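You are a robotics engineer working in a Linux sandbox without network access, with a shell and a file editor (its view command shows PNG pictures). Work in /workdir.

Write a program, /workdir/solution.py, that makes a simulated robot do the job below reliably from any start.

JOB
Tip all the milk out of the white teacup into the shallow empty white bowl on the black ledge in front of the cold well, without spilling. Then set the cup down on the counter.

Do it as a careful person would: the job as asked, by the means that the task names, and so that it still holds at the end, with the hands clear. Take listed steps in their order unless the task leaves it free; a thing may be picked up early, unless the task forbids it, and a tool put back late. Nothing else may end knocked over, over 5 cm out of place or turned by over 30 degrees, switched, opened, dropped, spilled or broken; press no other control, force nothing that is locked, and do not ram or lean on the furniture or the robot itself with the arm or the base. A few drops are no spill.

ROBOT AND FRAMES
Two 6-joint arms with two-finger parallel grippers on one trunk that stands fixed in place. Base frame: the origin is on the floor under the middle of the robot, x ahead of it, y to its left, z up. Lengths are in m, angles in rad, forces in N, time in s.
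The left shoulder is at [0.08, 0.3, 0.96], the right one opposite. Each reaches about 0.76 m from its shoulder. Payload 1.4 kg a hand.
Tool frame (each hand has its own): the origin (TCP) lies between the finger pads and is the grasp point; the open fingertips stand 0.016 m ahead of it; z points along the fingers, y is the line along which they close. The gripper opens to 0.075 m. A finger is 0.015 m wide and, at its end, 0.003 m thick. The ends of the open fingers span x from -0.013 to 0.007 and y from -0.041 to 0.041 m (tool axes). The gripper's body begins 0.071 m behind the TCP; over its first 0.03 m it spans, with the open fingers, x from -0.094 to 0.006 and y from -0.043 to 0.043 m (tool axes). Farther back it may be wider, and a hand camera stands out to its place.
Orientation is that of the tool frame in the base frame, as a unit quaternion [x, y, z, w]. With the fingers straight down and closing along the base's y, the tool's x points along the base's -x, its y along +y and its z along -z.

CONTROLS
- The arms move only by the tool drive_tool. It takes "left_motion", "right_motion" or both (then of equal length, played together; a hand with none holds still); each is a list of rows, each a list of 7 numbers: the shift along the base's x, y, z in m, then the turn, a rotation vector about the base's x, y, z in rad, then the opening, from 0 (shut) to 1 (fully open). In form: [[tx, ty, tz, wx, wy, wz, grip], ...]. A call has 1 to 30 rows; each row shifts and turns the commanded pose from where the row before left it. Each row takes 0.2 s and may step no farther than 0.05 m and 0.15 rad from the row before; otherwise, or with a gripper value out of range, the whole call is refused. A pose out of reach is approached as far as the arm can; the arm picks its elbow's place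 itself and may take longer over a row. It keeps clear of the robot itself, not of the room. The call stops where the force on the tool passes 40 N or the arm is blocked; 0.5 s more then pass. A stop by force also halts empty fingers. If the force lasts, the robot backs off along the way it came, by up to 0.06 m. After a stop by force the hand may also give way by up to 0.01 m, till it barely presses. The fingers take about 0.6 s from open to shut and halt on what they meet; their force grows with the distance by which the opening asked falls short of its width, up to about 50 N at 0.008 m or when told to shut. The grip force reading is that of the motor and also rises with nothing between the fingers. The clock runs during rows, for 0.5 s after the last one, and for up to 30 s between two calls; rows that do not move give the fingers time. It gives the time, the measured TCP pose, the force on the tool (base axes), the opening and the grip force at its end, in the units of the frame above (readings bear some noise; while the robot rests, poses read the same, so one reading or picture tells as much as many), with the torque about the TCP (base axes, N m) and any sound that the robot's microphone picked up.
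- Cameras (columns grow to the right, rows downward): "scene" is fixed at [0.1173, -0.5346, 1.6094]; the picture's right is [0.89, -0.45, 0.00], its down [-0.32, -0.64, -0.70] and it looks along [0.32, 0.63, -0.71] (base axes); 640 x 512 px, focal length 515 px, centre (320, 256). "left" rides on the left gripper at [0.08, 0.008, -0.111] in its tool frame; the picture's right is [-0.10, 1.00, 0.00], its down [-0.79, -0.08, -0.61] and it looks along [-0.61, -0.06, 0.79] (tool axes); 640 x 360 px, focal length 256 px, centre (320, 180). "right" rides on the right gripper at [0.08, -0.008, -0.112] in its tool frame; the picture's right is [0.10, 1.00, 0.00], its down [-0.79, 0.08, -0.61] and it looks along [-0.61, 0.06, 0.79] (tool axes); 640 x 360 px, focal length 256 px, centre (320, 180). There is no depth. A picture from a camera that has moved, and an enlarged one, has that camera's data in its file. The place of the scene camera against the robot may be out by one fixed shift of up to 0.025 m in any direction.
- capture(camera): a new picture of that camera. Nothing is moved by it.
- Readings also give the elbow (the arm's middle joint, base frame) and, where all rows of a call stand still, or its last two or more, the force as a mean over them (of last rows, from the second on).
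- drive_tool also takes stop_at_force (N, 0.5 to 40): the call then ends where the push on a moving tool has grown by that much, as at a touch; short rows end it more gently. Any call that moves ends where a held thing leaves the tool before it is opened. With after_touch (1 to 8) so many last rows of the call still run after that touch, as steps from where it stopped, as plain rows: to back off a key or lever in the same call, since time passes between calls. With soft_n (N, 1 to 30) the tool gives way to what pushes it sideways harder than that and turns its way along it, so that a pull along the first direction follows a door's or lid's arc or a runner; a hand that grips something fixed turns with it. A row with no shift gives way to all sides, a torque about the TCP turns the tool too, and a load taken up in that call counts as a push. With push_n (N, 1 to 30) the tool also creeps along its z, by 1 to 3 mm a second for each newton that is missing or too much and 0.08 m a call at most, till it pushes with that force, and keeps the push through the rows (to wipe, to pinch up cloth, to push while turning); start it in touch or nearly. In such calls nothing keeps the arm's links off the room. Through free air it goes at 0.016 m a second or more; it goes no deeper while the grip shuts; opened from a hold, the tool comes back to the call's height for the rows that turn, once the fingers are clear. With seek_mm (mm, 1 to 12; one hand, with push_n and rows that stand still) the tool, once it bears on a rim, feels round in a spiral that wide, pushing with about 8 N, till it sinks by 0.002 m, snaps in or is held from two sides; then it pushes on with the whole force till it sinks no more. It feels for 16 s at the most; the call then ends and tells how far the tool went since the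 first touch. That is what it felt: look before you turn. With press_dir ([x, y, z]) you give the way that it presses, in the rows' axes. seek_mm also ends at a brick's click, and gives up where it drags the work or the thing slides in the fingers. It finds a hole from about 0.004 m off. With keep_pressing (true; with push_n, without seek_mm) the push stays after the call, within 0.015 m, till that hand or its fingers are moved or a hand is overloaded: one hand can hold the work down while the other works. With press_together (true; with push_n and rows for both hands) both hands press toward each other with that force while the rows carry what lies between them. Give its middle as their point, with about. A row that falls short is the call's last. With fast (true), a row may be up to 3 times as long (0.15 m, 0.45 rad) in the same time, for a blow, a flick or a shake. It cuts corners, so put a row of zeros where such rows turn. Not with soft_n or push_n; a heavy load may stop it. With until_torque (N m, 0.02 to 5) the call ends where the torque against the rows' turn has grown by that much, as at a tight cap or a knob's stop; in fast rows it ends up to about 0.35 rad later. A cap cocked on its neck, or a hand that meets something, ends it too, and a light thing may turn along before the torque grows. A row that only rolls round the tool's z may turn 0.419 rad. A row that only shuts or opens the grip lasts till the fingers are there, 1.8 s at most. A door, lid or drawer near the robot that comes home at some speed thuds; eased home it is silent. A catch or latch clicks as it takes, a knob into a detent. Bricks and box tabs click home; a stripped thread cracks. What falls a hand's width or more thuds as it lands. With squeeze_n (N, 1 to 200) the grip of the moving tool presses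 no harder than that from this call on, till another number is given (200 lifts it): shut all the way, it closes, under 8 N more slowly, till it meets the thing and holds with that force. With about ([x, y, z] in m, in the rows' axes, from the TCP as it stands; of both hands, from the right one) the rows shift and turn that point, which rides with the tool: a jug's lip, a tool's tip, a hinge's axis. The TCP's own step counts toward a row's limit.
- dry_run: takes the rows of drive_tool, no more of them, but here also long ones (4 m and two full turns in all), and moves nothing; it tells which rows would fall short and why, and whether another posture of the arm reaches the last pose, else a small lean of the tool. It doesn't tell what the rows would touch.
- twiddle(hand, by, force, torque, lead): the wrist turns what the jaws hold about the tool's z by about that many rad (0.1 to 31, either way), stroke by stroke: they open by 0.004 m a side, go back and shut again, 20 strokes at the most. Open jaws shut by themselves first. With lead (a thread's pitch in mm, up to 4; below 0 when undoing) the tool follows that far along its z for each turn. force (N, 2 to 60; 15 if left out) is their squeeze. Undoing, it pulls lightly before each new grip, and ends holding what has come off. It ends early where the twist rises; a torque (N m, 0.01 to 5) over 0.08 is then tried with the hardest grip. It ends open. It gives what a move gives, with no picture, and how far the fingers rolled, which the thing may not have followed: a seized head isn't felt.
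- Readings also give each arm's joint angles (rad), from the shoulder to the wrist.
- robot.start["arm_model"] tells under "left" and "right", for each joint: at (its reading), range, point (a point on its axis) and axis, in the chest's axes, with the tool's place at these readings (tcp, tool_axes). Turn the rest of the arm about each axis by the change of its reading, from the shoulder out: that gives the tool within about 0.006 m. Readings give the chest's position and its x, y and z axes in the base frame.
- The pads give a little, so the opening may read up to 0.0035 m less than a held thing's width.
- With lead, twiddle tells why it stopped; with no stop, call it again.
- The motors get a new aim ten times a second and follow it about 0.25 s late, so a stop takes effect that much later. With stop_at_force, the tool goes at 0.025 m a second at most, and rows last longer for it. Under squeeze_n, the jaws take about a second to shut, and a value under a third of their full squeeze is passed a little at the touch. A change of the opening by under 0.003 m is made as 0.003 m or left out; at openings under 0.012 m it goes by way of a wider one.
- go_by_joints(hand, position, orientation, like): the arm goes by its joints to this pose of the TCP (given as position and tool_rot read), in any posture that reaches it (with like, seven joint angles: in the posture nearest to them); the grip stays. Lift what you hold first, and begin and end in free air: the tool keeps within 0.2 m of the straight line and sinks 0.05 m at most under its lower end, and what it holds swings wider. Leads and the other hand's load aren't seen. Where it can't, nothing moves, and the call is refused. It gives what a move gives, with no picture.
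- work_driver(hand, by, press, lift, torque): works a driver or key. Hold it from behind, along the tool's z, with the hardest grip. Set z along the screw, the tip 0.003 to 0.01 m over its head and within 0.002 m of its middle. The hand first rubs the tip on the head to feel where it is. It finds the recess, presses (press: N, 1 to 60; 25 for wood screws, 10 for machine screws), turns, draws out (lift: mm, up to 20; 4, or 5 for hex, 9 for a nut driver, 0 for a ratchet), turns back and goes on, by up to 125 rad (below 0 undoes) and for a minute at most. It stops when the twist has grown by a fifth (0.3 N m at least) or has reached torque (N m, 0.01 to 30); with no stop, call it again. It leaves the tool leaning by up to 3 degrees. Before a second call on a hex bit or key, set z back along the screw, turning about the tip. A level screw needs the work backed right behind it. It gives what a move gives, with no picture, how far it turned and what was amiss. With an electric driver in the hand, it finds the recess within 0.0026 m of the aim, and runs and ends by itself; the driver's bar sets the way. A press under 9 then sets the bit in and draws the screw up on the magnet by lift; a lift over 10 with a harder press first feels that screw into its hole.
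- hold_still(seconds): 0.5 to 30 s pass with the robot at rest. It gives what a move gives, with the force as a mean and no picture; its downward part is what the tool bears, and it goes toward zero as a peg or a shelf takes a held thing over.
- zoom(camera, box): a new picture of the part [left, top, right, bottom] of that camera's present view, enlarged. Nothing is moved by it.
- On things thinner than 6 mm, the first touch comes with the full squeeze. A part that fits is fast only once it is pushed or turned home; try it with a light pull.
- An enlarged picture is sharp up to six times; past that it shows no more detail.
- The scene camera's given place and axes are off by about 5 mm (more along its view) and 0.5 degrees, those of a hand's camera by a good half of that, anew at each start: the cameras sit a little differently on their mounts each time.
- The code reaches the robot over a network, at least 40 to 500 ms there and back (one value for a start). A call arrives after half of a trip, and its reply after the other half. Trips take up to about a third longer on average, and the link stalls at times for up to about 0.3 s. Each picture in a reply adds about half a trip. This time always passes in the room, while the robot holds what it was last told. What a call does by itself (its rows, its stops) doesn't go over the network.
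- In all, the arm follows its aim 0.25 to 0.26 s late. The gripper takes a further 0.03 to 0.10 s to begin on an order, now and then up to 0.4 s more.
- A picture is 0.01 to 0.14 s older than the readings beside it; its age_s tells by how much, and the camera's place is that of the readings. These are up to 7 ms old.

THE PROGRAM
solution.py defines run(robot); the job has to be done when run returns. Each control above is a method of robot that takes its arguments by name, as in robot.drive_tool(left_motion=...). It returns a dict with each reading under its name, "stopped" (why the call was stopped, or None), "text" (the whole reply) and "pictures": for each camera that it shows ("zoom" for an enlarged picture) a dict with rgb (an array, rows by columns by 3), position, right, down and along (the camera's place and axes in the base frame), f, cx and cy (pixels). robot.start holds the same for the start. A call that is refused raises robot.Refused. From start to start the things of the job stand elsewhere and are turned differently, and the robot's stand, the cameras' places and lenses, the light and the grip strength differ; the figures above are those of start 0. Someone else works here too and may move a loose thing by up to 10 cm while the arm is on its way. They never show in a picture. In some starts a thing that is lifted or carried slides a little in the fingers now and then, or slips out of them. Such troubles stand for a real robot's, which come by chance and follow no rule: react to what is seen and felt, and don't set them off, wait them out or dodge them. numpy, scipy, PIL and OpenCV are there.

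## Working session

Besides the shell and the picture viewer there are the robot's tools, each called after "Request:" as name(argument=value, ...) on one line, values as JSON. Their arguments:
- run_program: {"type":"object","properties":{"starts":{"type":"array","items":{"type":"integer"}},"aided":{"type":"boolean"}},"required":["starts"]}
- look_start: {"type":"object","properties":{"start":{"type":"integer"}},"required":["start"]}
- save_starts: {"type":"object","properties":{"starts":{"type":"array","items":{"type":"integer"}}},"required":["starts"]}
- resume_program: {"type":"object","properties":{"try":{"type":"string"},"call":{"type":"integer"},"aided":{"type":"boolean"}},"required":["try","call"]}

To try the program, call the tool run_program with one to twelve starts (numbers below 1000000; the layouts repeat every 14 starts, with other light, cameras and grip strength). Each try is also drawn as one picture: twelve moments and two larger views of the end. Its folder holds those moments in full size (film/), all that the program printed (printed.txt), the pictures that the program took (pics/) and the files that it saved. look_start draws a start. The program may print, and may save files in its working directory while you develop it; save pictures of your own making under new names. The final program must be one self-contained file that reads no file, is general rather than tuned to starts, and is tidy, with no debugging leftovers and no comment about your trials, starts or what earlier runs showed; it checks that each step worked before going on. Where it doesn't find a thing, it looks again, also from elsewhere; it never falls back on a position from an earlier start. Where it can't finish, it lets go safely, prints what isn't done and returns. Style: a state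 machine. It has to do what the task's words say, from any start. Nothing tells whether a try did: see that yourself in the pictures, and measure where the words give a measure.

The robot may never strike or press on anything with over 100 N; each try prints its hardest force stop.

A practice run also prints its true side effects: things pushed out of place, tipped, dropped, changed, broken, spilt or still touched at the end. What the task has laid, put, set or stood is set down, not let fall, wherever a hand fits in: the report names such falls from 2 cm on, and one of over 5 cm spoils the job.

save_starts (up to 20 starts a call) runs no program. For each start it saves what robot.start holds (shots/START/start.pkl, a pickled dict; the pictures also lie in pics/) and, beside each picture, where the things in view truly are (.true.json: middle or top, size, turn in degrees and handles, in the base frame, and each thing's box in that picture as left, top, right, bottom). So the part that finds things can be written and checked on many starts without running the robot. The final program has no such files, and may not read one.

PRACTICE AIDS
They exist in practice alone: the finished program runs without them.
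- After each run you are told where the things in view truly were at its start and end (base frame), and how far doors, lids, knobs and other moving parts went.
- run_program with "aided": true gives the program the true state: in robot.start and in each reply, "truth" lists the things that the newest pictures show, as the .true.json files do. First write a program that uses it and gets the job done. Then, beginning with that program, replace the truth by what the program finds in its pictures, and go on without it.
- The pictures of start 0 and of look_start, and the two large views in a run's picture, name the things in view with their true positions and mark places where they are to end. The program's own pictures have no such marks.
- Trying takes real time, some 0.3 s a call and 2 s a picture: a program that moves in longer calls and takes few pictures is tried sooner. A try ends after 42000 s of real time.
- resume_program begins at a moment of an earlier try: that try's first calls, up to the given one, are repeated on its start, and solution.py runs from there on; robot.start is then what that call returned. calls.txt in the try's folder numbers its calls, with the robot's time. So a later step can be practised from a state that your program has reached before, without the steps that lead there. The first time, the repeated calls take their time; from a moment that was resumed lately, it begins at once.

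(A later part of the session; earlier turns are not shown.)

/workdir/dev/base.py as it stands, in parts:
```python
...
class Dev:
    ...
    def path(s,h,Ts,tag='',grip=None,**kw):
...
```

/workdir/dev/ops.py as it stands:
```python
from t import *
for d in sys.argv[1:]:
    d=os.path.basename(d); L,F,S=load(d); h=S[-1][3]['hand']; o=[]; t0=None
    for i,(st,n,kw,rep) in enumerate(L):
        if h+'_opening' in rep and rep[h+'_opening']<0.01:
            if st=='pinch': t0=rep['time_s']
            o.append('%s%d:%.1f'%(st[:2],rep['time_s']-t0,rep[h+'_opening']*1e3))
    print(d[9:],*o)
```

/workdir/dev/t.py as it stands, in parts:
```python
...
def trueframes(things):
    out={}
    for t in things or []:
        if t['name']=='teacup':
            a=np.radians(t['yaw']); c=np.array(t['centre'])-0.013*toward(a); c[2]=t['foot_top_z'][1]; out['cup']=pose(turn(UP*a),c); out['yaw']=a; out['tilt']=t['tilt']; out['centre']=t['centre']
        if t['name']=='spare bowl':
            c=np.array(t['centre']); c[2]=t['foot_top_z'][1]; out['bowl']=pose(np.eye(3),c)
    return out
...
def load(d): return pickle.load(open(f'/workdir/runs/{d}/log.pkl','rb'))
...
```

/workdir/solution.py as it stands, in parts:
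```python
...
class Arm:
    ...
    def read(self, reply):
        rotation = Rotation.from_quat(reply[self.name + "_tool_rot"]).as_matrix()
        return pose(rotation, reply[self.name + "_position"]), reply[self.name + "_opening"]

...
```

View /tmp/a.png

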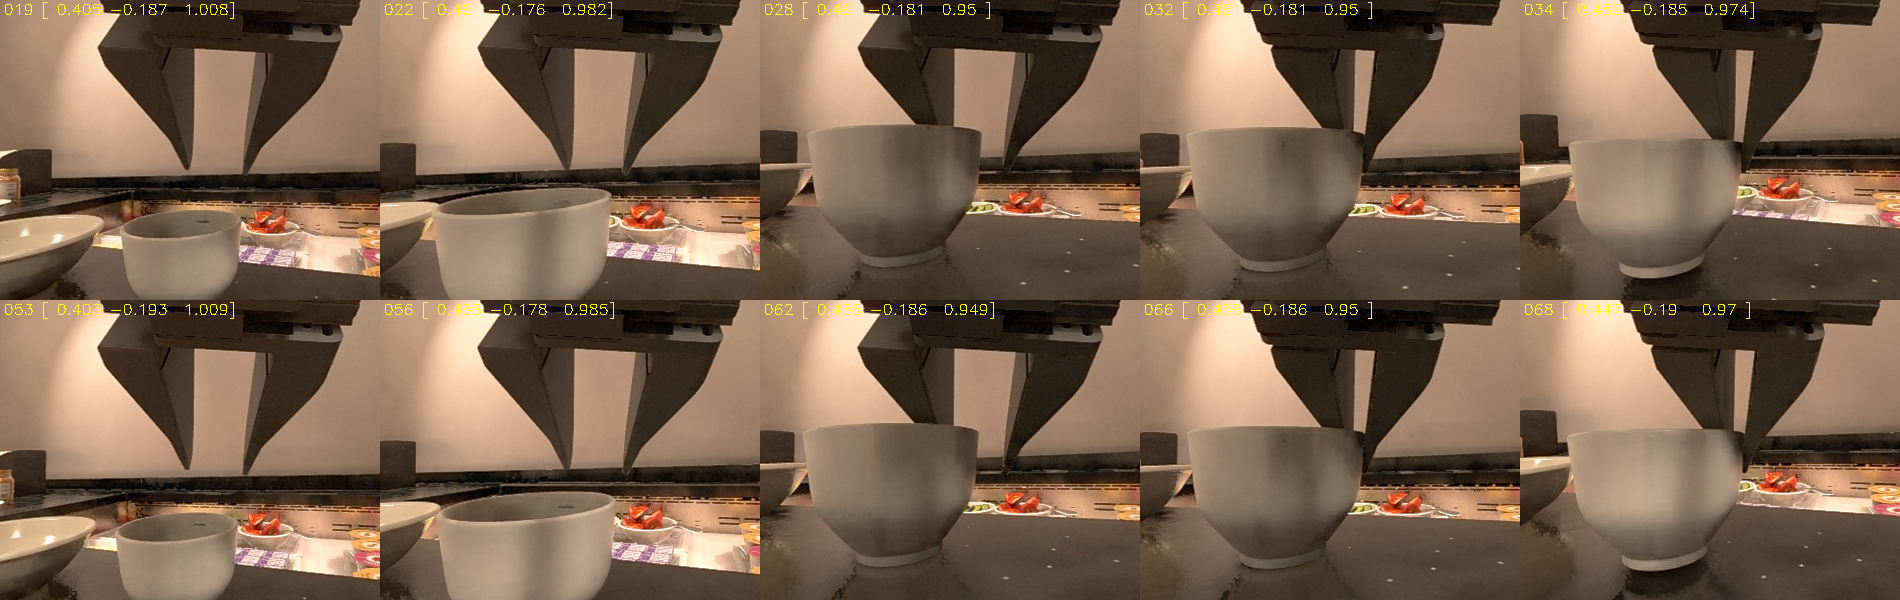

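View /tmp/b.png

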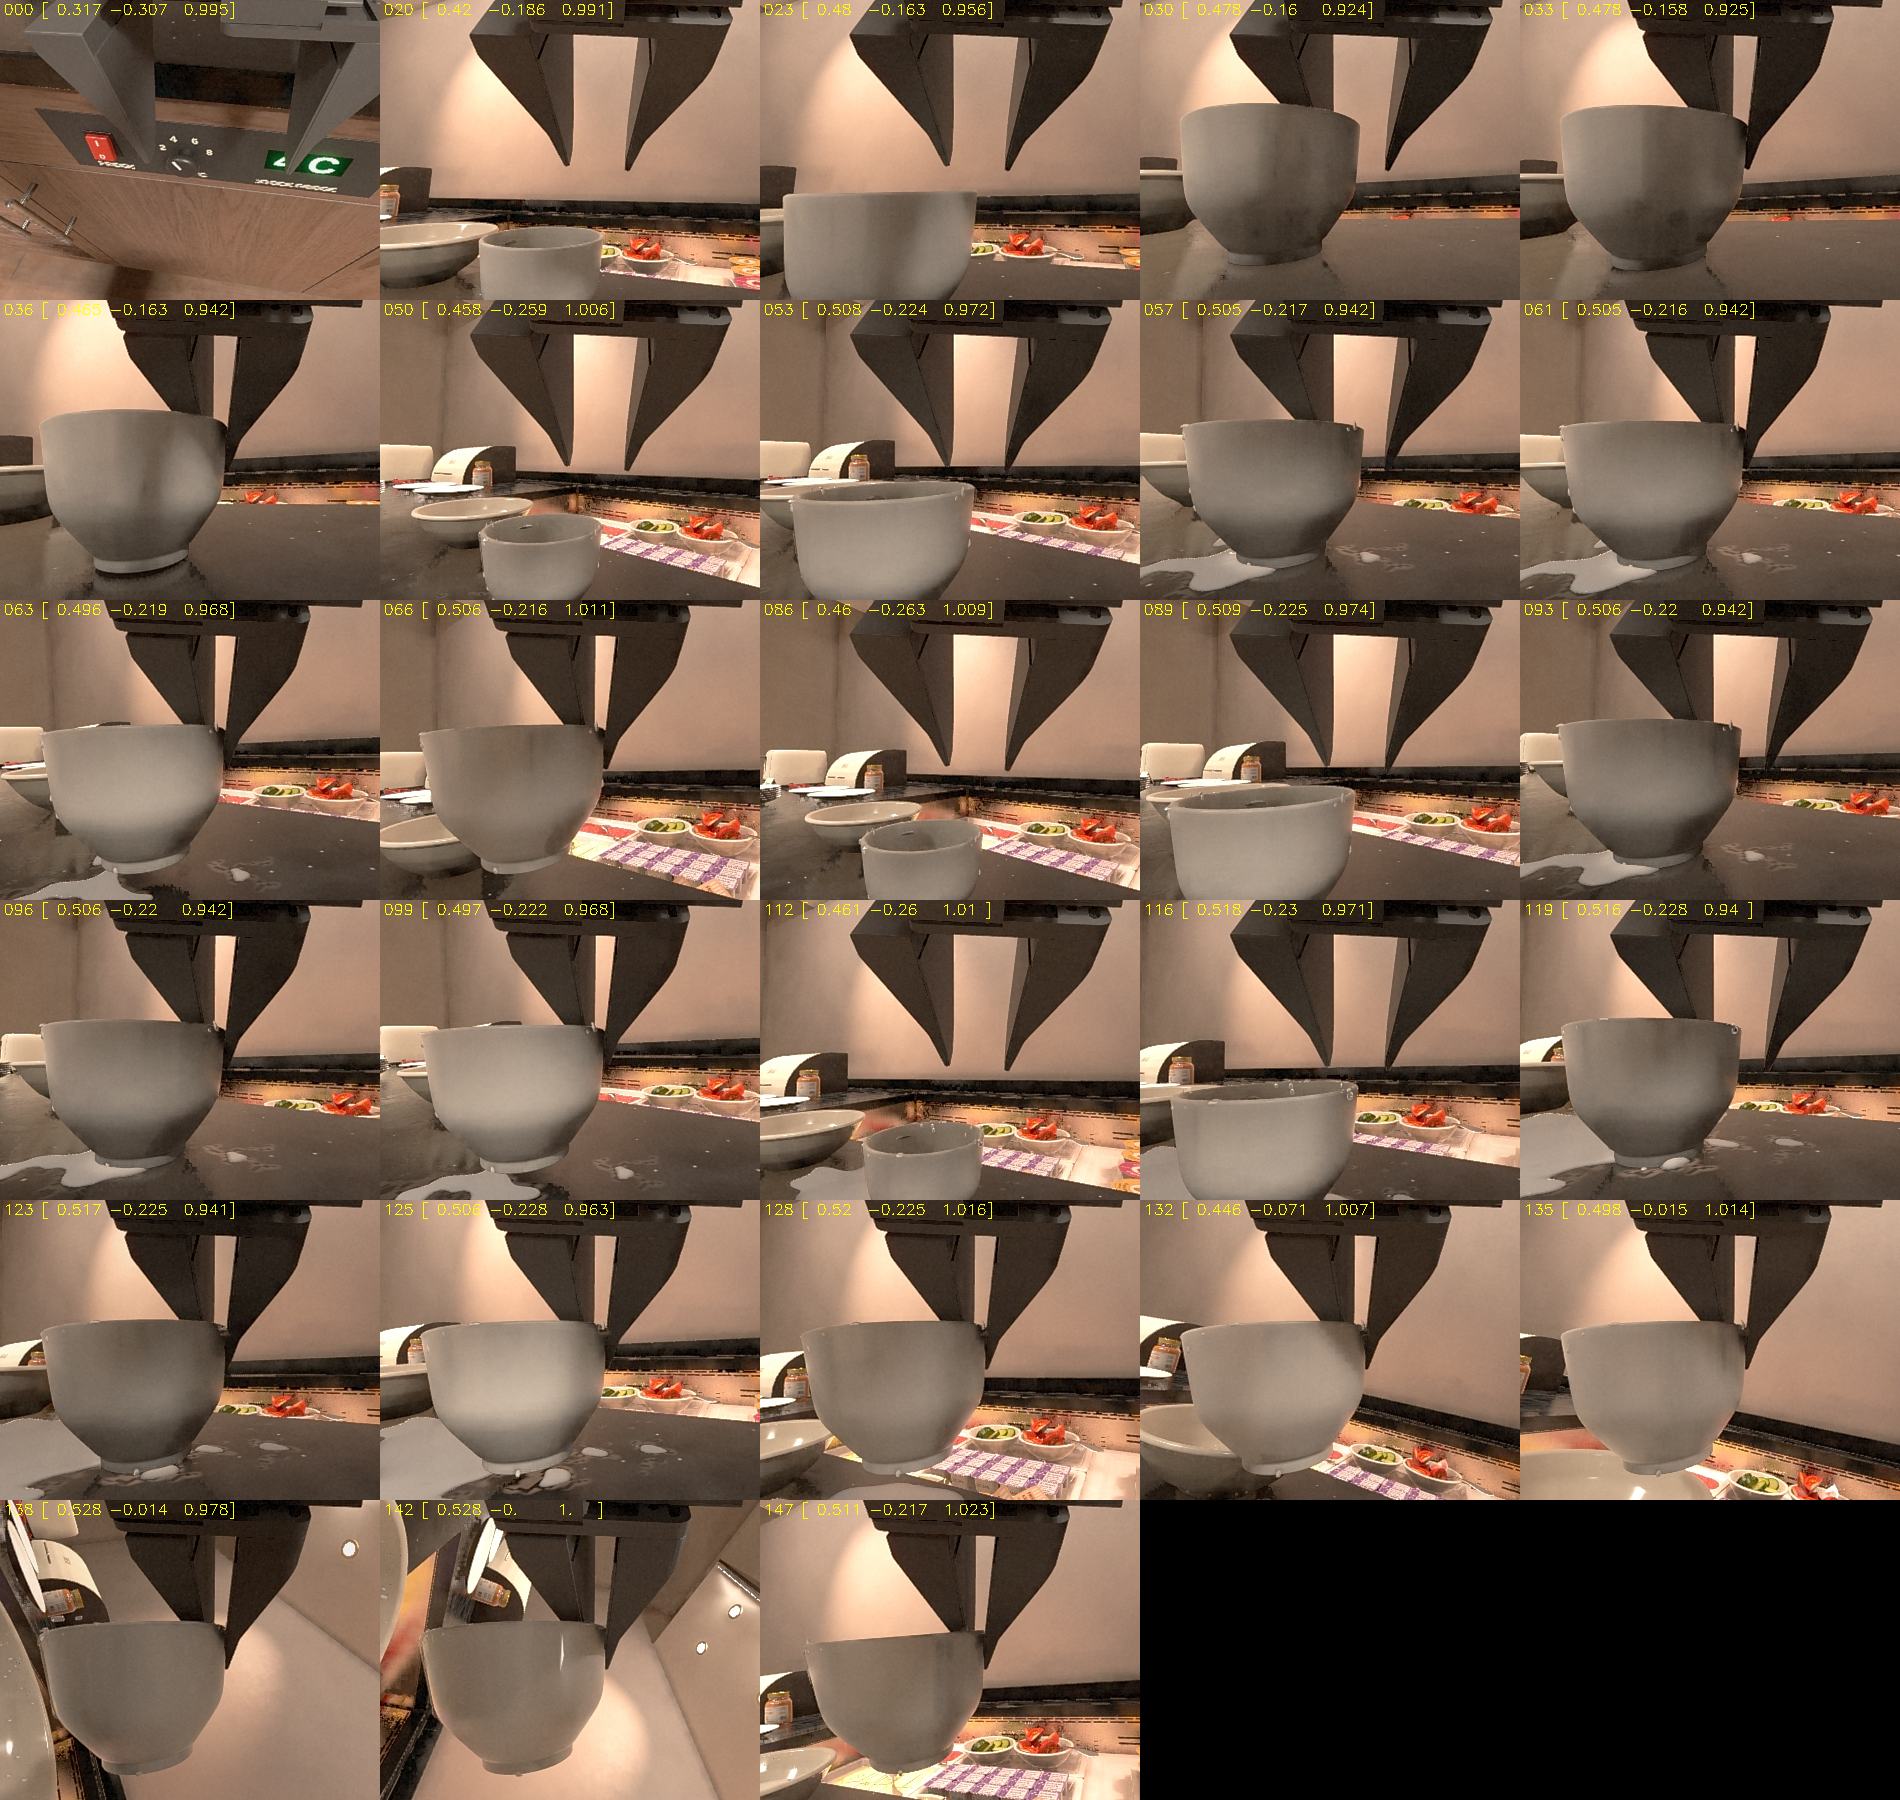

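```bash
cd /workdir/dev; cat t.py | head -60; python3 ops.py ../runs/00[6-9]* ../runs/01[0-3]* 2>&1 | cut -c1-220
```

```text
import sys,glob,pickle,json,time,os
for f in sorted(glob.glob('/workdir/src/*.py')): exec(compile(open(f).read(),f,'exec'))
np.set_printoptions(precision=1,suppress=True,linewidth=220)
def trueframes(things):
    out={}
    for t in things or []:
        if t['name']=='teacup':
            a=np.radians(t['yaw']); c=np.array(t['centre'])-0.013*toward(a); c[2]=t['foot_top_z'][1]; out['cup']=pose(turn(UP*a),c); out['yaw']=a; out['tilt']=t['tilt']; out['centre']=t['centre']
        if t['name']=='spare bowl':
            c=np.array(t['centre']); c[2]=t['foot_top_z'][1]; out['bowl']=pose(np.eye(3),c)
    return out
def draw(im,view,ves,T,col=(0,255,0)):
    _,px,n=ves.outline(view,T,60)
    for p in px[view.shows(px)]: cv2.circle(im,tuple(np.rint(p*16).astype(int).tolist()),20,col,-1,cv2.LINE_AA,4)
def sheet(ims,cols,out,w=640,h=360):
    rows=(len(ims)+cols-1)//cols; S=np.zeros((rows*h,cols*w,3),np.uint8)
    for i,im in enumerate(ims):
        lab=None
        if isinstance(im,tuple): im,lab=im
        k=min(w/im.shape[1],h/im.shape[0]); m=np.ascontiguousarray(cv2.resize(im,None,fx=k,fy=k,interpolation=cv2.INTER_AREA)[:h,:w])
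        if lab: cv2.putText(m,lab,(3,14),0,0.5,(255,255,0))
        S[i//cols*h:i//cols*h+m.shape[0],i%cols*w:i%cols*w+m.shape[1]]=m
    cv2.imwrite(out,S[...,::-1])
gam=lambda x:(255*(x/255)**0.7).astype('u1')
def load(d): return pickle.load(open(f'/workdir/runs/{d}/log.pkl','rb'))
def pic(L,i): return list(L[i][3]['pictures'].values())[0]
def cam(L,i): return L[i][2].get('camera')
def fitview(L,f):
    V=View(pic(L,f['idx'])); V.frame=f['frame']; V.hidden=np.unpackbits(f['hidden'])[:V.hidden.size].reshape(V.hidden.shape).copy(); return V
def truth_at(L,i):
    out={}
    for k in range(i+1): out.update(trueframes(L[k][3].get('truth')))
    return out
VES={'cup':CUP,'bowl':BOWL}
def fitsheet(d,keep=lambda L,f:True):
    L,F,S=load(d); ims={}
    for f in F:
        if not keep(L,f): continue
        V=fitview(L,f)
        im=ims.setdefault(f['idx'],[gam(V.rgb),f"{d[4:]} {f['idx']} {f['state']}",V])[0]
        if f['res'] is not None: draw(im,V,VES[f['ves']],f['res'])
        elif f['kind']=='track': draw(im,V,VES[f['ves']],f['args'][0][0],(255,0,0))
    return [(im[::-1,::-1] if cam(L,i)!='scene' else im,lab) for i,(im,lab,V) in ims.items()]
Traceback (most recent call last):
  File "/workdir/dev/ops.py", line 3, in <module>
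    d=os.path.basename(d); L,F,S=load(d); h=S[-1][3]['hand']; o=[]; t0=None
                           ^^^^^
ValueError: too many values to unpack (expected 3)
```

```bash
cd /workdir/dev; cat > slides.py <<'E'
from t import *
for d in sys.argv[1:]:
    d=os.path.basename(d)
    try: L,F,S=load(d)
    except Exception: continue
    h=S[-1][3]['hand']; prev=None; out=[]
    for i,(st,n,kw,rep) in enumerate(L):
        if n not in('drive_tool','hold_still'): continue
        tf=trueframes(rep.get('truth'))
        if rep[h+'_opening']>0.0095 or st=='set_down': prev=None; continue
        if 'centre' not in tf: continue
        R=Rotation.from_quat(rep[h+'_tool_rot']).as_matrix()
        p=R.T@(np.array(tf['centre'])-rep[h+'_position'])*1e3; op=rep[h+'_opening']*1e3
        if prev is None: out.append('| op%.1f g%d'%(op,rep[h+'_grip_force']))
        elif abs(op-prev[1])>0.45: out.append('%s %s %.1f'%(st[:3],np.rint(p-prev[0]).astype(int),op))
        prev=p,op
    print(d[4:],*out)
E
python3 slides.py ../runs/00[6-9]* ../runs/01[0-4]*
```

```text
start20
start21
start22
start23
start24
start25
start26
start27
start28
start29
start30
start31
start32 | op5.4 g59 car [1 2 5] 4.6
start38 | op5.5 g56 | op5.3 g56 | op5.3 g56
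start33 | op5.3 g58
start34 | op5.7 g60
start35 | op5.7 g54
start36 | op5.6 g58 car [ 3 -1  2] 4.9 bri [-1 -2  4] 4.3
start37 | op6.2 g51 lif [ 6  4 10] 4.3 car [ 98 -39   8] 0.0
start39 | op5.2 g53 bri [-4  1  4] 4.4
start40 | op6.1 g49
start41 | op5.9 g54 bri [-2 -2  3] 4.6
start37 | op6.2 g51
start42 | op5.9 g49
start43 | op5.9 g56
start44 | op6.8 g56
start45 | op5.9 g53 lif [-2 -2  3] 5.4
start46 | op6.6 g59 poi [0 1 4] 5.8 tip [-1 10  8] 5.1
start47 | op6.8 g57 car [-3 -1  2] 6.0 rig [-5 -6  5] 4.9
start49 | op6.8 g54 car [-4  5  4] 6.0 dra [6 7 0] 4.8
start51 | op6.8 g51 lif [ 8  0 12] 4.1 | op6.5 g51 dra [0 1 2] 5.4 bri [4 1 6] 4.8
start48 | op6.2 g59 lif [-1  1  4] 5.0 tip [-5  6  2] 4.5
start50 | op7.0 g59
start52 | op8.8 g57 car [  47 -120  153] 0.0
start53 | op6.5 g54
```

```bash
cd /workdir; cat > dev/exp.py <<'E'
import numpy as np
from scipy.spatial.transform import Rotation
def show(tag,r):
    c=[t for t in r.get("truth",[]) if t["name"]=="teacup"]
    R=Rotation.from_quat(r["right_tool_rot"]).as_matrix()
    print(tag,r["time_s"],np.rint(np.array(r["right_position"])*1e3),r["right_opening"],r["right_grip_force"],(r["stopped"] or "")[:20],*[(t["centre"],t["tilt"],np.rint(R.T@(np.array(t["centre"])-r["right_position"])*1e3).tolist()) for t in c])
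    return r
def run(robot):
    kw={"squeeze_n":SQ} if SQ else {}
    r=robot.drive_tool(right_motion=[[0]*6+[0.4]])
    if any(PRE):
        R=Rotation.from_quat(r["right_tool_rot"]).as_matrix()
        h=R[:,2]*[1,1,0]; h/=np.linalg.norm(h)
        robot.drive_tool(right_motion=[[*((PRE[0]*h+[0,0,PRE[1]])/4),*(np.cross(h,[0,0,1])*PRE[2]/4),0.4]]*4)
    robot.drive_tool(right_motion=[[0]*6+[0.17]])
    show("shut",robot.drive_tool(right_motion=[[0]*7]*3,**kw))
    for rows in ([[0,0,0.045/8,0,0,0,0]]*8,[[0.001,0.0003,0.006,0.003,-0.008,0,0]]*11,[[-0.003,0.012,0,0,0,0,0]]*12):
        if show("mv",robot.drive_tool(right_motion=rows))["stopped"]: break
E
(echo "SQ=0; PRE=(0,0,0)"; cat dev/exp.py) > solution.py
```

```text
(no output)
```

Request:
resume_program(try="019_start64", call=24, aided=true)

```text
start 64: the program ran to its end; ended at 43 s after 6 calls; force stops 0; side effects: teacup is still touched; picture: runs/020_start64/film.png
truly, at the start (base frame, m): teacup middle [0.588, -0.083, 0.929], turned 3.0 degrees; spare bowl middle [0.56, 0.084, 0.923], turned 135.0 degrees; cold well thermostat middle [0.382, 0.275, 0.788], turned to -25.0 degrees (shut -75.0, open 75.0); fridge thermostat middle [0.374, -0.245, 0.788], turned to -25.0 degrees (shut -75.0, open 75.0); cooling switch middle [0.39, 0.36, 0.791], turned to 10.0 degrees (shut -10.0, open 10.0); fridge switch middle [0.383, -0.16, 0.791], turned to 10.0 degrees (shut -10.0, open 10.0); canopy light switch middle [0.391, 0.435, 0.791], turned to 10.0 degrees (shut -10.0, open 10.0); serving fork middle [0.733, 0.236, 0.782], turned -107.0 degrees
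truly, at the end (base frame, m): teacup middle [0.558, 0.051, 1.005], turned 0.0 degrees; spare bowl middle [0.56, 0.084, 0.923], turned 135.0 degrees; foil lid middle [0.732, -0.033, 0.823], its own corners [[0.712, -0.014, 0.817], [0.717, -0.059, 0.814], [0.752, -0.053, 0.83], [0.746, -0.01, 0.832]], 100% lying open; foil lid middle [0.733, -0.063, 0.829], its own corners [[0.708, -0.064, 0.814], [0.723, -0.081, 0.854], [0.757, -0.063, 0.845], [0.741, -0.047, 0.807]], 64% lying open; butter portion middle [0.75, 0.023, 0.812], turned -5.0 degrees; butter portion middle [0.745, 0.086, 0.818], turned -47.0 degrees; butter portion middle [0.736, 0.06, 0.799], turned 109.0 degrees; foil lid middle [0.742, -0.103, 0.826], its own corners [[0.731, -0.118, 0.848], [0.755, -0.08, 0.843], [0.753, -0.088, 0.804], [0.73, -0.124, 0.811]], 21% lying open; cream cheese portion middle [0.749, -0.108, 0.826], turned 57.0 degrees; butter portion middle [0.747, 0.123, 0.811], turned 108.0 degrees; cream cheese portion middle [0.752, -0.037, 0.794], turned -79.0 degrees; foil lid middle [0.771, -0.079, 0.824], its own corners [[0.775, -0.05, 0.823], [0.754, -0.082, 0.798], [0.768, -0.107, 0.825], [0.787, -0.075, 0.848]], 69% lying open; butter portion middle [0.756, 0.095, 0.804], turned 160.0 degrees; butter portion middle [0.772, 0.048, 0.806], turned 66.0 degrees; butter portion middle [0.78, 0.069, 0.819], turned -138.0 degrees; foil lid middle [0.781, -0.039, 0.817], its own corners [[0.752, -0.038, 0.817], [0.784, -0.068, 0.805], [0.81, -0.041, 0.818], [0.778, -0.013, 0.829]], 100% lying open
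truly, parts that move: cold well thermostat turns from -75 (shut) to 75 (open) degrees: -25 at the start, -25 to -25 on the way, -25 at the end; fridge thermostat turns from -75 (shut) to 75 (open) degrees: -25 at the start, -25 to -25 on the way, -25 at the end; cooling switch turns from -10 (shut) to 10 (open) degrees: 10 at the start, 10 to 10 on the way, 10 at the end; fridge switch turns from -10 (shut) to 10 (open) degrees: 10 at the start, 10 to 10 on the way, 10 at the end; canopy light switch turns from -10 (shut) to 10 (open) degrees: 10 at the start, 10 to 10 on the way, 10 at the end
shut 34.9 [ 586. -126.  963.] 0.0067 59.0  ([0.586, -0.083, 0.93], 1, [24.0, 36.0, 32.0])
mv 37.1 [ 578. -130.  978.] 0.0085 0.4  ([0.576, -0.092, 0.931], 7, [36.0, 30.0, 38.0])
mv 40.0 [ 591. -128. 1037.] 0.0047 59.6  ([0.596, -0.086, 0.994], 2, [30.0, 33.0, 40.0])
mv 43.1 [ 552.   14. 1047.] 0.0045 59.9  ([0.558, 0.051, 1.005], 4, [29.0, 29.0, 38.0])
```

```bash
cd /workdir; (echo "SQ=16; PRE=(0,0,0)"; cat dev/exp.py) > solution.py
```

```text
(no output)
```

Request:
resume_program(try="019_start64", call=24, aided=true)

```text
start 64: the program ran to its end; ended at 43 s after 6 calls; force stops 0; side effects: teacup is still touched; picture: runs/021_start64/film.png
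truly, at the start (base frame, m): teacup middle [0.588, -0.083, 0.929], turned 3.0 degrees; spare bowl middle [0.56, 0.084, 0.923], turned 135.0 degrees; cold well thermostat middle [0.382, 0.275, 0.788], turned to -25.0 degrees (shut -75.0, open 75.0); fridge thermostat middle [0.374, -0.245, 0.788], turned to -25.0 degrees (shut -75.0, open 75.0); cooling switch middle [0.39, 0.36, 0.791], turned to 10.0 degrees (shut -10.0, open 10.0); fridge switch middle [0.383, -0.16, 0.791], turned to 10.0 degrees (shut -10.0, open 10.0); canopy light switch middle [0.391, 0.435, 0.791], turned to 10.0 degrees (shut -10.0, open 10.0); serving fork middle [0.733, 0.236, 0.782], turned -107.0 degrees
truly, at the end (base frame, m): teacup middle [0.555, 0.049, 1.011], turned 6.0 degrees; spare bowl middle [0.56, 0.084, 0.923], turned 135.0 degrees; foil lid middle [0.732, -0.033, 0.823], its own corners [[0.712, -0.014, 0.817], [0.717, -0.059, 0.814], [0.752, -0.053, 0.83], [0.746, -0.01, 0.832]], 100% lying open; foil lid middle [0.733, -0.063, 0.829], its own corners [[0.708, -0.064, 0.814], [0.723, -0.081, 0.854], [0.757, -0.063, 0.845], [0.741, -0.047, 0.807]], 64% lying open; butter portion middle [0.75, 0.023, 0.812], turned -5.0 degrees; butter portion middle [0.745, 0.086, 0.818], turned -47.0 degrees; butter portion middle [0.736, 0.06, 0.799], turned 109.0 degrees; foil lid middle [0.742, -0.103, 0.826], its own corners [[0.731, -0.118, 0.848], [0.755, -0.08, 0.843], [0.753, -0.088, 0.804], [0.73, -0.124, 0.811]], 21% lying open; cream cheese portion middle [0.749, -0.108, 0.826], turned 57.0 degrees; butter portion middle [0.747, 0.123, 0.811], turned 108.0 degrees; cream cheese portion middle [0.752, -0.037, 0.794], turned -79.0 degrees; foil lid middle [0.771, -0.079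, 0.824], its own corners [[0.775, -0.05, 0.823], [0.754, -0.082, 0.798], [0.768, -0.107, 0.825], [0.787, -0.075, 0.848]], 69% lying open; butter portion middle [0.756, 0.095, 0.804], turned 160.0 degrees; butter portion middle [0.772, 0.048, 0.806], turned 66.0 degrees; butter portion middle [0.78, 0.069, 0.819], turned -138.0 degrees; foil lid middle [0.781, -0.039, 0.817], its own corners [[0.752, -0.038, 0.817], [0.784, -0.068, 0.805], [0.81, -0.041, 0.818], [0.778, -0.013, 0.829]], 100% lying open
truly, parts that move: cold well thermostat turns from -75 (shut) to 75 (open) degrees: -25 at the start, -25 to -25 on the way, -25 at the end; fridge thermostat turns from -75 (shut) to 75 (open) degrees: -25 at the start, -25 to -25 on the way, -25 at the end; cooling switch turns from -10 (shut) to 10 (open) degrees: 10 at the start, 10 to 10 on the way, 10 at the end; fridge switch turns from -10 (shut) to 10 (open) degrees: 10 at the start, 10 to 10 on the way, 10 at the end; canopy light switch turns from -10 (shut) to 10 (open) degrees: 10 at the start, 10 to 10 on the way, 10 at the end
shut 35.1 [ 586. -126.  962.] 0.0073 16.4  ([0.586, -0.083, 0.93], 1, [24.0, 36.0, 32.0])
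mv 37.3 [ 576. -131.  970.] 0.007 14.9  ([0.575, -0.092, 0.933], 4, [26.0, 32.0, 35.0])
mv 40.2 [ 591. -127. 1038.] 0.0067 14.3  ([0.593, -0.088, 1.001], 4, [27.0, 32.0, 35.0])
mv 43.4 [ 552.   13. 1048.] 0.0067 14.0  ([0.555, 0.049, 1.011], 7, [27.0, 29.0, 33.0])
```

Request:
resume_program(try="019_start66", call=24, aided=true)

```text
start 66: the program ran to its end; ended at 50 s after 5 calls; force stops 0; side effects: something was spilt; picture: runs/022_start66/film.png
truly, at the start (base frame, m): teacup middle [0.596, -0.066, 0.923], turned 78.0 degrees; spare bowl middle [0.636, 0.107, 0.917], turned 104.0 degrees; fridge thermostat middle [0.443, -0.256, 0.782], turned to -25.0 degrees (shut -75.0, open 75.0); cold well thermostat middle [0.427, 0.264, 0.782], turned to -25.0 degrees (shut -75.0, open 75.0); cooling switch middle [0.432, 0.349, 0.785], turned to 10.0 degrees (shut -10.0, open 10.0); fridge switch middle [0.448, -0.17, 0.785], turned to 10.0 degrees (shut -10.0, open 10.0); foil lid middle [0.775, -0.101, 0.82], its own corners [[0.746, -0.106, 0.822], [0.785, -0.129, 0.829], [0.803, -0.096, 0.818], [0.765, -0.075, 0.812]], 100% lying open
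truly, at the end (base frame, m): teacup middle [0.598, -0.088, 0.923], turned 77.0 degrees; spare bowl middle [0.636, 0.107, 0.917], turned 104.0 degrees; foil lid middle [0.775, -0.101, 0.82], its own corners [[0.746, -0.106, 0.822], [0.785, -0.129, 0.829], [0.803, -0.096, 0.818], [0.765, -0.075, 0.812]], 100% lying open; foil lid middle [0.793, -0.058, 0.824], its own corners [[0.769, -0.06, 0.809], [0.784, -0.076, 0.848], [0.817, -0.056, 0.839], [0.801, -0.041, 0.801]], 64% lying open; foil lid middle [0.804, -0.097, 0.82], its own corners [[0.794, -0.113, 0.842], [0.816, -0.074, 0.837], [0.815, -0.082, 0.798], [0.793, -0.119, 0.805]], 21% lying open; cream cheese portion middle [0.811, -0.101, 0.821], turned 59.0 degrees; foil lid middle [0.791, -0.028, 0.818], its own corners [[0.77, -0.01, 0.811], [0.777, -0.054, 0.809], [0.812, -0.046, 0.824], [0.804, -0.004, 0.827]], 100% lying open; fridge switch middle [0.448, -0.17, 0.785], turned to 10.0 degrees (shut -10.0, open 10.0); foil lid middle [0.796, -0.067, 0.804], its own corners [[0.768, -0.074, 0.803], [0.806, -0.091, 0.821], [0.824, -0.061, 0.804], [0.787, -0.044, 0.789]], 100% lying open; foil lid middle [0.78, -0.074, 0.788], its own corners [[0.783, -0.046, 0.785], [0.759, -0.074, 0.81], [0.778, -0.103, 0.791], [0.801, -0.075, 0.768]], 90% lying open; foil lid middle [0.825, -0.119, 0.814], its own corners [[0.803, -0.105, 0.801], [0.808, -0.141, 0.827], [0.847, -0.133, 0.826], [0.84, -0.098, 0.801]], 98% lying open; foil lid middle [0.832, -0.071, 0.818], its own corners [[0.835, -0.043, 0.817], [0.815, -0.075, 0.792], [0.83, -0.1, 0.819], [0.848, -0.068, 0.842]], 69% lying open; cream cheese bowl middle [0.815, -0.072, 0.783], turned -88.0 degrees; cream cheese portion middle [0.811, -0.031, 0.788], turned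 -77.0 degrees; fridge thermostat middle [0.443, -0.256, 0.782], turned to -25.0 degrees (shut -75.0, open 75.0); foil lid middle [0.86, -0.099, 0.819], its own corners [[0.866, -0.071, 0.814], [0.831, -0.1, 0.807], [0.855, -0.127, 0.824], [0.887, -0.098, 0.83]], 100% lying open
truly, parts that move: fridge thermostat turns from -75 (shut) to 75 (open) degrees: -25 at the start, -25 to -25 on the way, -25 at the end; cold well thermostat turns from -75 (shut) to 75 (open) degrees: -25 at the start, -25 to -25 on the way, -25 at the end; cooling switch turns from -10 (shut) to 10 (open) degrees: 10 at the start, 10 to 10 on the way, 10 at the end; fridge switch turns from -10 (shut) to 10 (open) degrees: 10 at the start, 10 to 10 on the way, 10 at the end
shut 44.6 [ 607. -115.  948.] 0.0087 31.9  ([0.591, -0.068, 0.925], 3, [29.0, 44.0, 13.0])
mv 47.1 [ 596. -121.  951.] 0.0077 26.2  ([0.582, -0.073, 0.923], 1, [31.0, 44.0, 19.0])
mv 49.6 [ 610. -116. 1010.] 0.0 41.2 stopped in row 7 (ri ([0.598, -0.088, 0.923], 0, [83.0, 13.0, 38.0])
```

```bash
cd /workdir; (echo "SQ=0; PRE=(0,0,0)"; cat dev/exp.py) > solution.py
```

```text
(no output)
```

Request:
resume_program(try="019_start66", call=24, aided=true)

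```text
start 66: the program ran to its end; ended at 51 s after 5 calls; force stops 0; side effects: teacup tipped; spilled 76 ml or g; something was spilt; picture: runs/023_start66/film.png
truly, at the start (base frame, m): teacup middle [0.596, -0.066, 0.923], turned 78.0 degrees; spare bowl middle [0.636, 0.107, 0.917], turned 104.0 degrees; fridge thermostat middle [0.443, -0.256, 0.782], turned to -25.0 degrees (shut -75.0, open 75.0); cold well thermostat middle [0.427, 0.264, 0.782], turned to -25.0 degrees (shut -75.0, open 75.0); cooling switch middle [0.432, 0.349, 0.785], turned to 10.0 degrees (shut -10.0, open 10.0); fridge switch middle [0.448, -0.17, 0.785], turned to 10.0 degrees (shut -10.0, open 10.0); foil lid middle [0.775, -0.101, 0.82], its own corners [[0.746, -0.106, 0.822], [0.785, -0.129, 0.829], [0.803, -0.096, 0.818], [0.765, -0.075, 0.812]], 100% lying open
truly, at the end (base frame, m): teacup middle [0.634, -0.091, 0.921], turned -5.0 degrees; spare bowl middle [0.636, 0.107, 0.917], turned 104.0 degrees; foil lid middle [0.775, -0.101, 0.82], its own corners [[0.746, -0.106, 0.822], [0.785, -0.129, 0.829], [0.803, -0.096, 0.818], [0.765, -0.075, 0.812]], 100% lying open; foil lid middle [0.793, -0.058, 0.824], its own corners [[0.769, -0.06, 0.809], [0.784, -0.076, 0.848], [0.817, -0.056, 0.839], [0.801, -0.041, 0.801]], 64% lying open; foil lid middle [0.804, -0.097, 0.82], its own corners [[0.794, -0.113, 0.842], [0.816, -0.074, 0.837], [0.815, -0.082, 0.798], [0.793, -0.119, 0.805]], 21% lying open; cream cheese portion middle [0.811, -0.101, 0.82], turned 59.0 degrees; foil lid middle [0.791, -0.028, 0.818], its own corners [[0.77, -0.01, 0.811], [0.777, -0.054, 0.809], [0.812, -0.046, 0.824], [0.804, -0.004, 0.827]], 100% lying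 open; foil lid middle [0.796, -0.067, 0.804], its own corners [[0.768, -0.074, 0.803], [0.806, -0.091, 0.821], [0.824, -0.061, 0.804], [0.787, -0.044, 0.789]], 100% lying open; fridge switch middle [0.448, -0.17, 0.785], turned to 10.0 degrees (shut -10.0, open 10.0); foil lid middle [0.825, -0.119, 0.814], its own corners [[0.803, -0.105, 0.801], [0.808, -0.141, 0.827], [0.847, -0.133, 0.826], [0.84, -0.098, 0.801]], 98% lying open; foil lid middle [0.832, -0.071, 0.818], its own corners [[0.835, -0.043, 0.817], [0.815, -0.075, 0.792], [0.83, -0.1, 0.819], [0.848, -0.068, 0.842]], 69% lying open; cream cheese bowl middle [0.815, -0.072, 0.783], turned -88.0 degrees; cream cheese portion middle [0.811, -0.031, 0.788], turned -77.0 degrees; foil lid middle [0.86, -0.099, 0.819], its own corners [[0.866, -0.071, 0.814], [0.831, -0.1, 0.807], [0.855, -0.127, 0.824], [0.887, -0.098, 0.83]], 100% lying open; foil lid middle [0.84, -0.032, 0.811], its own corners [[0.811, -0.031, 0.811], [0.844, -0.06, 0.799], [0.869, -0.032, 0.812], [0.836, -0.006, 0.823]], 100% lying open; butter portion middle [0.806, 0.029, 0.806], turned -2.0 degrees
truly, parts that move: fridge thermostat turns from -75 (shut) to 75 (open) degrees: -25 at the start, -25 to -25 on the way, -25 at the end; cold well thermostat turns from -75 (shut) to 75 (open) degrees: -25 at the start, -25 to -25 on the way, -25 at the end; cooling switch turns from -10 (shut) to 10 (open) degrees: 10 at the start, 10 to 10 on the way, 10 at the end; fridge switch turns from -10 (shut) to 10 (open) degrees: 10 at the start, 10 to 10 on the way, 10 at the end
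shut 44.6 [ 607. -115.  948.] 0.0084 57.0  ([0.593, -0.068, 0.925], 4, [28.0, 44.0, 14.0])
mv 47.1 [ 595. -120.  950.] 0.0081 56.7  ([0.58, -0.075, 0.924], 2, [30.0, 42.0, 16.0])
mv 50.6 [ 613. -115. 1037.] 0.0 43.5 stopped in row 11 (r ([0.634, -0.091, 0.921], 58, [95.0, -5.0, 73.0])
```

```bash
cd /workdir; python3 - <<'E'
s=open('dev/exp.py').read()
s=s.replace("[[0.001,0.0003,0.006,0.003,-0.008,0,0]]*11,[[-0.003,0.012,0,0,0,0,0]]*12)","*[[[0.001,0.0003,0.006,0.003,-0.008,0,0]]*3]*4,*[[[-0.003,0.012,0,0,0,0,0]]*4]*3)")
open('solution.py','w').write("SQ=0; PRE=(-0.005,0.002,-0.17)\n"+s)
E
```

```text
(no output)
```

Request:
resume_program(try="019_start66", call=24, aided=true)

```text
start 66: the program ran to its end; ended at 60 s after 12 calls; force stops 0; side effects: teacup is still touched; picture: runs/024_start66/film.png
truly, at the start (base frame, m): teacup middle [0.596, -0.066, 0.923], turned 78.0 degrees; spare bowl middle [0.636, 0.107, 0.917], turned 104.0 degrees; fridge thermostat middle [0.443, -0.256, 0.782], turned to -25.0 degrees (shut -75.0, open 75.0); cold well thermostat middle [0.427, 0.264, 0.782], turned to -25.0 degrees (shut -75.0, open 75.0); cooling switch middle [0.432, 0.349, 0.785], turned to 10.0 degrees (shut -10.0, open 10.0); fridge switch middle [0.448, -0.17, 0.785], turned to 10.0 degrees (shut -10.0, open 10.0); foil lid middle [0.775, -0.101, 0.82], its own corners [[0.746, -0.106, 0.822], [0.785, -0.129, 0.829], [0.803, -0.096, 0.818], [0.765, -0.075, 0.812]], 100% lying open
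truly, at the end (base frame, m): teacup middle [0.561, 0.069, 1.008], turned 89.0 degrees; spare bowl middle [0.636, 0.107, 0.917], turned 104.0 degrees; foil lid middle [0.791, -0.028, 0.818], its own corners [[0.77, -0.01, 0.811], [0.777, -0.054, 0.809], [0.812, -0.046, 0.824], [0.804, -0.004, 0.827]], 100% lying open; foil lid middle [0.793, -0.058, 0.824], its own corners [[0.769, -0.06, 0.809], [0.784, -0.076, 0.848], [0.817, -0.056, 0.839], [0.801, -0.041, 0.801]], 64% lying open; foil lid middle [0.775, -0.101, 0.82], its own corners [[0.746, -0.106, 0.822], [0.785, -0.129, 0.829], [0.803, -0.096, 0.818], [0.765, -0.075, 0.812]], 100% lying open; butter portion middle [0.798, 0.092, 0.813], turned -45.0 degrees; butter portion middle [0.806, 0.029, 0.806], turned -2.0 degrees; butter portion middle [0.79, 0.065, 0.794], turned 112.0 degrees; butter portion middle [0.778, 0.107, 0.792], turned 86.0 degrees; foil lid middle [0.796, -0.067, 0.804], its own corners [[0.768, -0.074, 0.803], [0.806, -0.091, 0.821], [0.824, -0.061, 0.804], [0.787, -0.044, 0.789]], 100% lying open; fridge switch middle [0.448, -0.17, 0.785], turned to 10.0 degrees (shut -10.0, open 10.0); foil lid middle [0.78, -0.074, 0.788], its own corners [[0.783, -0.046, 0.785], [0.759, -0.074, 0.81], [0.778, -0.103, 0.791], [0.801, -0.075, 0.768]], 90% lying open; foil lid middle [0.804, -0.097, 0.82], its own corners [[0.794, -0.113, 0.842], [0.816, -0.074, 0.837], [0.815, -0.082, 0.798], [0.793, -0.119, 0.805]], 21% lying open; butter portion middle [0.798, 0.129, 0.805], turned 111.0 degrees; butter portion middle [0.796, 0.055, 0.78], turned -133.0 degrees; cream cheese portion middle [0.811, -0.101, 0.821], turned 59.0 degrees
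truly, parts that move: fridge thermostat turns from -75 (shut) to 75 (open) degrees: -25 at the start, -25 to -25 on the way, -25 at the end; cold well thermostat turns from -75 (shut) to 75 (open) degrees: -25 at the start, -25 to -25 on the way, -25 at the end; cooling switch turns from -10 (shut) to 10 (open) degrees: 10 at the start, 10 to 10 on the way, 10 at the end; fridge switch turns from -10 (shut) to 10 (open) degrees: 10 at the start, 10 to 10 on the way, 10 at the end
shut 46.3 [ 600. -117.  950.] 0.0062 56.5  ([0.589, -0.068, 0.924], 3, [27.0, 45.0, 23.0])
mv 48.8 [ 590. -123.  964.] 0.0062 57.6  ([0.578, -0.075, 0.935], 3, [28.0, 45.0, 24.0])
mv 50.3 [ 594. -123.  978.] 0.0062 56.8  ([0.582, -0.076, 0.948], 3, [28.0, 44.0, 24.0])
mv 51.8 [ 598. -123.  992.] 0.0062 57.2  ([0.587, -0.075, 0.962], 3, [28.0, 44.0, 25.0])
mv 53.3 [ 603. -121. 1012.] 0.0062 57.0  ([0.593, -0.073, 0.982], 3, [29.0, 43.0, 24.0])
mv 54.9 [ 606. -119. 1031.] 0.0062 56.9  ([0.597, -0.071, 1.001], 4, [28.0, 44.0, 25.0])
mv 56.6 [ 593.  -73. 1039.] 0.0062 56.9  ([0.584, -0.026, 1.01], 5, [28.0, 43.0, 24.0])
mv 58.3 [ 580.  -26. 1040.] 0.0062 57.3  ([0.572, 0.021, 1.01], 5, [28.0, 42.0, 25.0])
mv 60.1 [ 569.   21. 1038.] 0.0062 56.9  ([0.561, 0.069, 1.007], 6, [29.0, 43.0, 26.0])
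```

```bash
cd /workdir; sed -i '1s/.*/SQ=0; PRE=(0,0,0.0001)/' solution.py
```

```text
(no output)
```

Request:
resume_program(try="019_start66", call=24, aided=true)

```text
start 66: the program ran to its end; ended at 60 s after 12 calls; force stops 0; side effects: teacup is still touched; picture: runs/025_start66/film.png
truly, at the start (base frame, m): teacup middle [0.596, -0.066, 0.923], turned 78.0 degrees; spare bowl middle [0.636, 0.107, 0.917], turned 104.0 degrees; fridge thermostat middle [0.443, -0.256, 0.782], turned to -25.0 degrees (shut -75.0, open 75.0); cold well thermostat middle [0.427, 0.264, 0.782], turned to -25.0 degrees (shut -75.0, open 75.0); cooling switch middle [0.432, 0.349, 0.785], turned to 10.0 degrees (shut -10.0, open 10.0); fridge switch middle [0.448, -0.17, 0.785], turned to 10.0 degrees (shut -10.0, open 10.0); foil lid middle [0.775, -0.101, 0.82], its own corners [[0.746, -0.106, 0.822], [0.785, -0.129, 0.829], [0.803, -0.096, 0.818], [0.765, -0.075, 0.812]], 100% lying open
truly, at the end (base frame, m): teacup middle [0.573, 0.074, 1.005], turned 77.0 degrees; spare bowl middle [0.636, 0.107, 0.917], turned 104.0 degrees; foil lid middle [0.791, -0.028, 0.818], its own corners [[0.77, -0.01, 0.811], [0.777, -0.054, 0.809], [0.812, -0.046, 0.824], [0.804, -0.004, 0.827]], 100% lying open; foil lid middle [0.793, -0.058, 0.824], its own corners [[0.769, -0.06, 0.809], [0.784, -0.076, 0.848], [0.817, -0.056, 0.839], [0.801, -0.041, 0.801]], 64% lying open; foil lid middle [0.775, -0.101, 0.82], its own corners [[0.746, -0.106, 0.822], [0.785, -0.129, 0.829], [0.803, -0.096, 0.818], [0.765, -0.075, 0.812]], 100% lying open; butter portion middle [0.798, 0.092, 0.813], turned -45.0 degrees; butter portion middle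 [0.806, 0.029, 0.806], turned -2.0 degrees; butter portion middle [0.79, 0.065, 0.794], turned 112.0 degrees; butter portion middle [0.778, 0.107, 0.792], turned 86.0 degrees; foil lid middle [0.796, -0.067, 0.804], its own corners [[0.768, -0.074, 0.803], [0.806, -0.091, 0.821], [0.824, -0.061, 0.804], [0.787, -0.044, 0.789]], 100% lying open; foil lid middle [0.78, -0.074, 0.788], its own corners [[0.783, -0.046, 0.785], [0.759, -0.074, 0.81], [0.778, -0.103, 0.791], [0.801, -0.075, 0.768]], 90% lying open; foil lid middle [0.804, -0.097, 0.82], its own corners [[0.794, -0.113, 0.842], [0.816, -0.074, 0.837], [0.815, -0.082, 0.798], [0.793, -0.119, 0.805]], 21% lying open; butter portion middle [0.798, 0.129, 0.805], turned 111.0 degrees; fridge switch middle [0.448, -0.17, 0.785], turned to 10.0 degrees (shut -10.0, open 10.0); butter portion middle [0.796, 0.055, 0.78], turned -133.0 degrees; cream cheese portion middle [0.811, -0.101, 0.821], turned 59.0 degrees
truly, parts that move: fridge thermostat turns from -75 (shut) to 75 (open) degrees: -25 at the start, -25 to -25 on the way, -25 at the end; cold well thermostat turns from -75 (shut) to 75 (open) degrees: -25 at the start, -25 to -25 on the way, -25 at the end; cooling switch turns from -10 (shut) to 10 (open) degrees: 10 at the start, 10 to 10 on the way, 10 at the end; fridge switch turns from -10 (shut) to 10 (open) degrees: 10 at the start, 10 to 10 on the way, 10 at the end
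shut 46.3 [ 607. -115.  948.] 0.0084 56.7  ([0.593, -0.068, 0.925], 4, [28.0, 44.0, 14.0])
mv 48.8 [ 595. -121.  950.] 0.0081 56.7  ([0.58, -0.075, 0.924], 2, [30.0, 43.0, 16.0])
mv 50.3 [ 599. -122.  966.] 0.0081 57.0  ([0.584, -0.075, 0.94], 1, [30.0, 44.0, 17.0])
mv 51.8 [ 603. -120.  983.] 0.0081 57.0  ([0.589, -0.074, 0.956], 0, [31.0, 42.0, 17.0])
mv 53.3 [ 607. -118. 1003.] 0.0077 57.2  ([0.594, -0.072, 0.976], 2, [31.0, 43.0, 17.0])
mv 54.8 [ 611. -118. 1018.] 0.0059 57.0  ([0.606, -0.067, 0.992], 9, [27.0, 45.0, 24.0])
mv 56.6 [ 598.  -71. 1030.] 0.0059 56.9  ([0.593, -0.021, 1.005], 10, [26.0, 44.0, 24.0])
mv 58.3 [ 585.  -24. 1034.] 0.0056 57.2  ([0.581, 0.026, 1.007], 10, [26.0, 44.0, 24.0])
mv 60.0 [ 574.   23. 1033.] 0.0053 56.4  ([0.573, 0.074, 1.005], 15, [25.0, 44.0, 28.0])
```

```bash
cd /workdir; (echo "SQ=0; PRE=(-0.005,0.002,-0.17)"; cat dev/exp.py) > solution.py
```

```text
(no output)
```

Request:
resume_program(try="019_start66", call=24, aided=true)

```text
start 66: the program ran to its end; ended at 53 s after 7 calls; force stops 0; side effects: teacup tipped; spilled 86 ml or g; something was spilt; picture: runs/026_start66/film.png
truly, at the start (base frame, m): teacup middle [0.596, -0.066, 0.923], turned 78.0 degrees; spare bowl middle [0.636, 0.107, 0.917], turned 104.0 degrees; fridge thermostat middle [0.443, -0.256, 0.782], turned to -25.0 degrees (shut -75.0, open 75.0); cold well thermostat middle [0.427, 0.264, 0.782], turned to -25.0 degrees (shut -75.0, open 75.0); cooling switch middle [0.432, 0.349, 0.785], turned to 10.0 degrees (shut -10.0, open 10.0); fridge switch middle [0.448, -0.17, 0.785], turned to 10.0 degrees (shut -10.0, open 10.0); foil lid middle [0.775, -0.101, 0.82], its own corners [[0.746, -0.106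, 0.822], [0.785, -0.129, 0.829], [0.803, -0.096, 0.818], [0.765, -0.075, 0.812]], 100% lying open
truly, at the end (base frame, m): teacup middle [0.61, -0.075, 0.921], turned 49.0 degrees; spare bowl middle [0.636, 0.107, 0.917], turned 104.0 degrees; foil lid middle [0.775, -0.101, 0.82], its own corners [[0.746, -0.106, 0.822], [0.785, -0.129, 0.829], [0.803, -0.096, 0.818], [0.765, -0.075, 0.812]], 100% lying open; foil lid middle [0.793, -0.058, 0.824], its own corners [[0.769, -0.06, 0.809], [0.784, -0.076, 0.848], [0.817, -0.056, 0.839], [0.801, -0.041, 0.801]], 64% lying open; foil lid middle [0.804, -0.097, 0.82], its own corners [[0.794, -0.113, 0.842], [0.816, -0.074, 0.837], [0.815, -0.082, 0.798], [0.793, -0.119, 0.805]], 21% lying open; cream cheese portion middle [0.811, -0.101, 0.821], turned 59.0 degrees; foil lid middle [0.791, -0.028, 0.818], its own corners [[0.77, -0.01, 0.811], [0.777, -0.054, 0.809], [0.812, -0.046, 0.824], [0.804, -0.004, 0.827]], 100% lying open; fridge switch middle [0.448, -0.17, 0.785], turned to 10.0 degrees (shut -10.0, open 10.0); foil lid middle [0.796, -0.067, 0.804], its own corners [[0.768, -0.074, 0.803], [0.806, -0.091, 0.821], [0.824, -0.061, 0.804], [0.787, -0.044, 0.789]], 100% lying open; foil lid middle [0.78, -0.074, 0.788], its own corners [[0.783, -0.046, 0.785], [0.759, -0.074, 0.81], [0.778, -0.103, 0.791], [0.801, -0.075, 0.768]], 90% lying open; foil lid middle [0.825, -0.119, 0.814], its own corners [[0.803, -0.105, 0.801], [0.808, -0.141, 0.827], [0.847, -0.133, 0.826], [0.84, -0.098, 0.801]], 98% lying open; foil lid middle [0.832, -0.071, 0.818], its own corners [[0.835, -0.043, 0.817], [0.815, -0.075, 0.792], [0.83, -0.1, 0.819], [0.848, -0.068, 0.842]], 69% lying open; cream cheese bowl middle [0.815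, -0.072, 0.783], turned -88.0 degrees; cream cheese portion middle [0.811, -0.031, 0.788], turned -77.0 degrees; fridge thermostat middle [0.443, -0.256, 0.782], turned to -25.0 degrees (shut -75.0, open 75.0); foil lid middle [0.86, -0.099, 0.819], its own corners [[0.866, -0.071, 0.814], [0.831, -0.1, 0.807], [0.855, -0.127, 0.824], [0.887, -0.098, 0.83]], 100% lying open
truly, parts that move: fridge thermostat turns from -75 (shut) to 75 (open) degrees: -25 at the start, -25 to -25 on the way, -25 at the end; cold well thermostat turns from -75 (shut) to 75 (open) degrees: -25 at the start, -25 to -25 on the way, -25 at the end; cooling switch turns from -10 (shut) to 10 (open) degrees: 10 at the start, 10 to 10 on the way, 10 at the end; fridge switch turns from -10 (shut) to 10 (open) degrees: 10 at the start, 10 to 10 on the way, 10 at the end
shut 46.3 [ 600. -117.  950.] 0.0062 56.7  ([0.59, -0.068, 0.925], 3, [25.0, 45.0, 22.0])
mv 48.8 [ 591. -123.  965.] 0.0062 56.7  ([0.579, -0.075, 0.936], 3, [27.0, 44.0, 24.0])
mv 51.9 [ 606. -119. 1026.] 0.0028 0.0  ([0.609, -0.075, 0.927], 53, [76.0, 25.0, 73.0])
mv 53.3 [ 609. -117. 1033.] 0.0 43.8 stopped in row 1 (ri ([0.61, -0.075, 0.921], 58, [89.0, 22.0, 77.0])
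```

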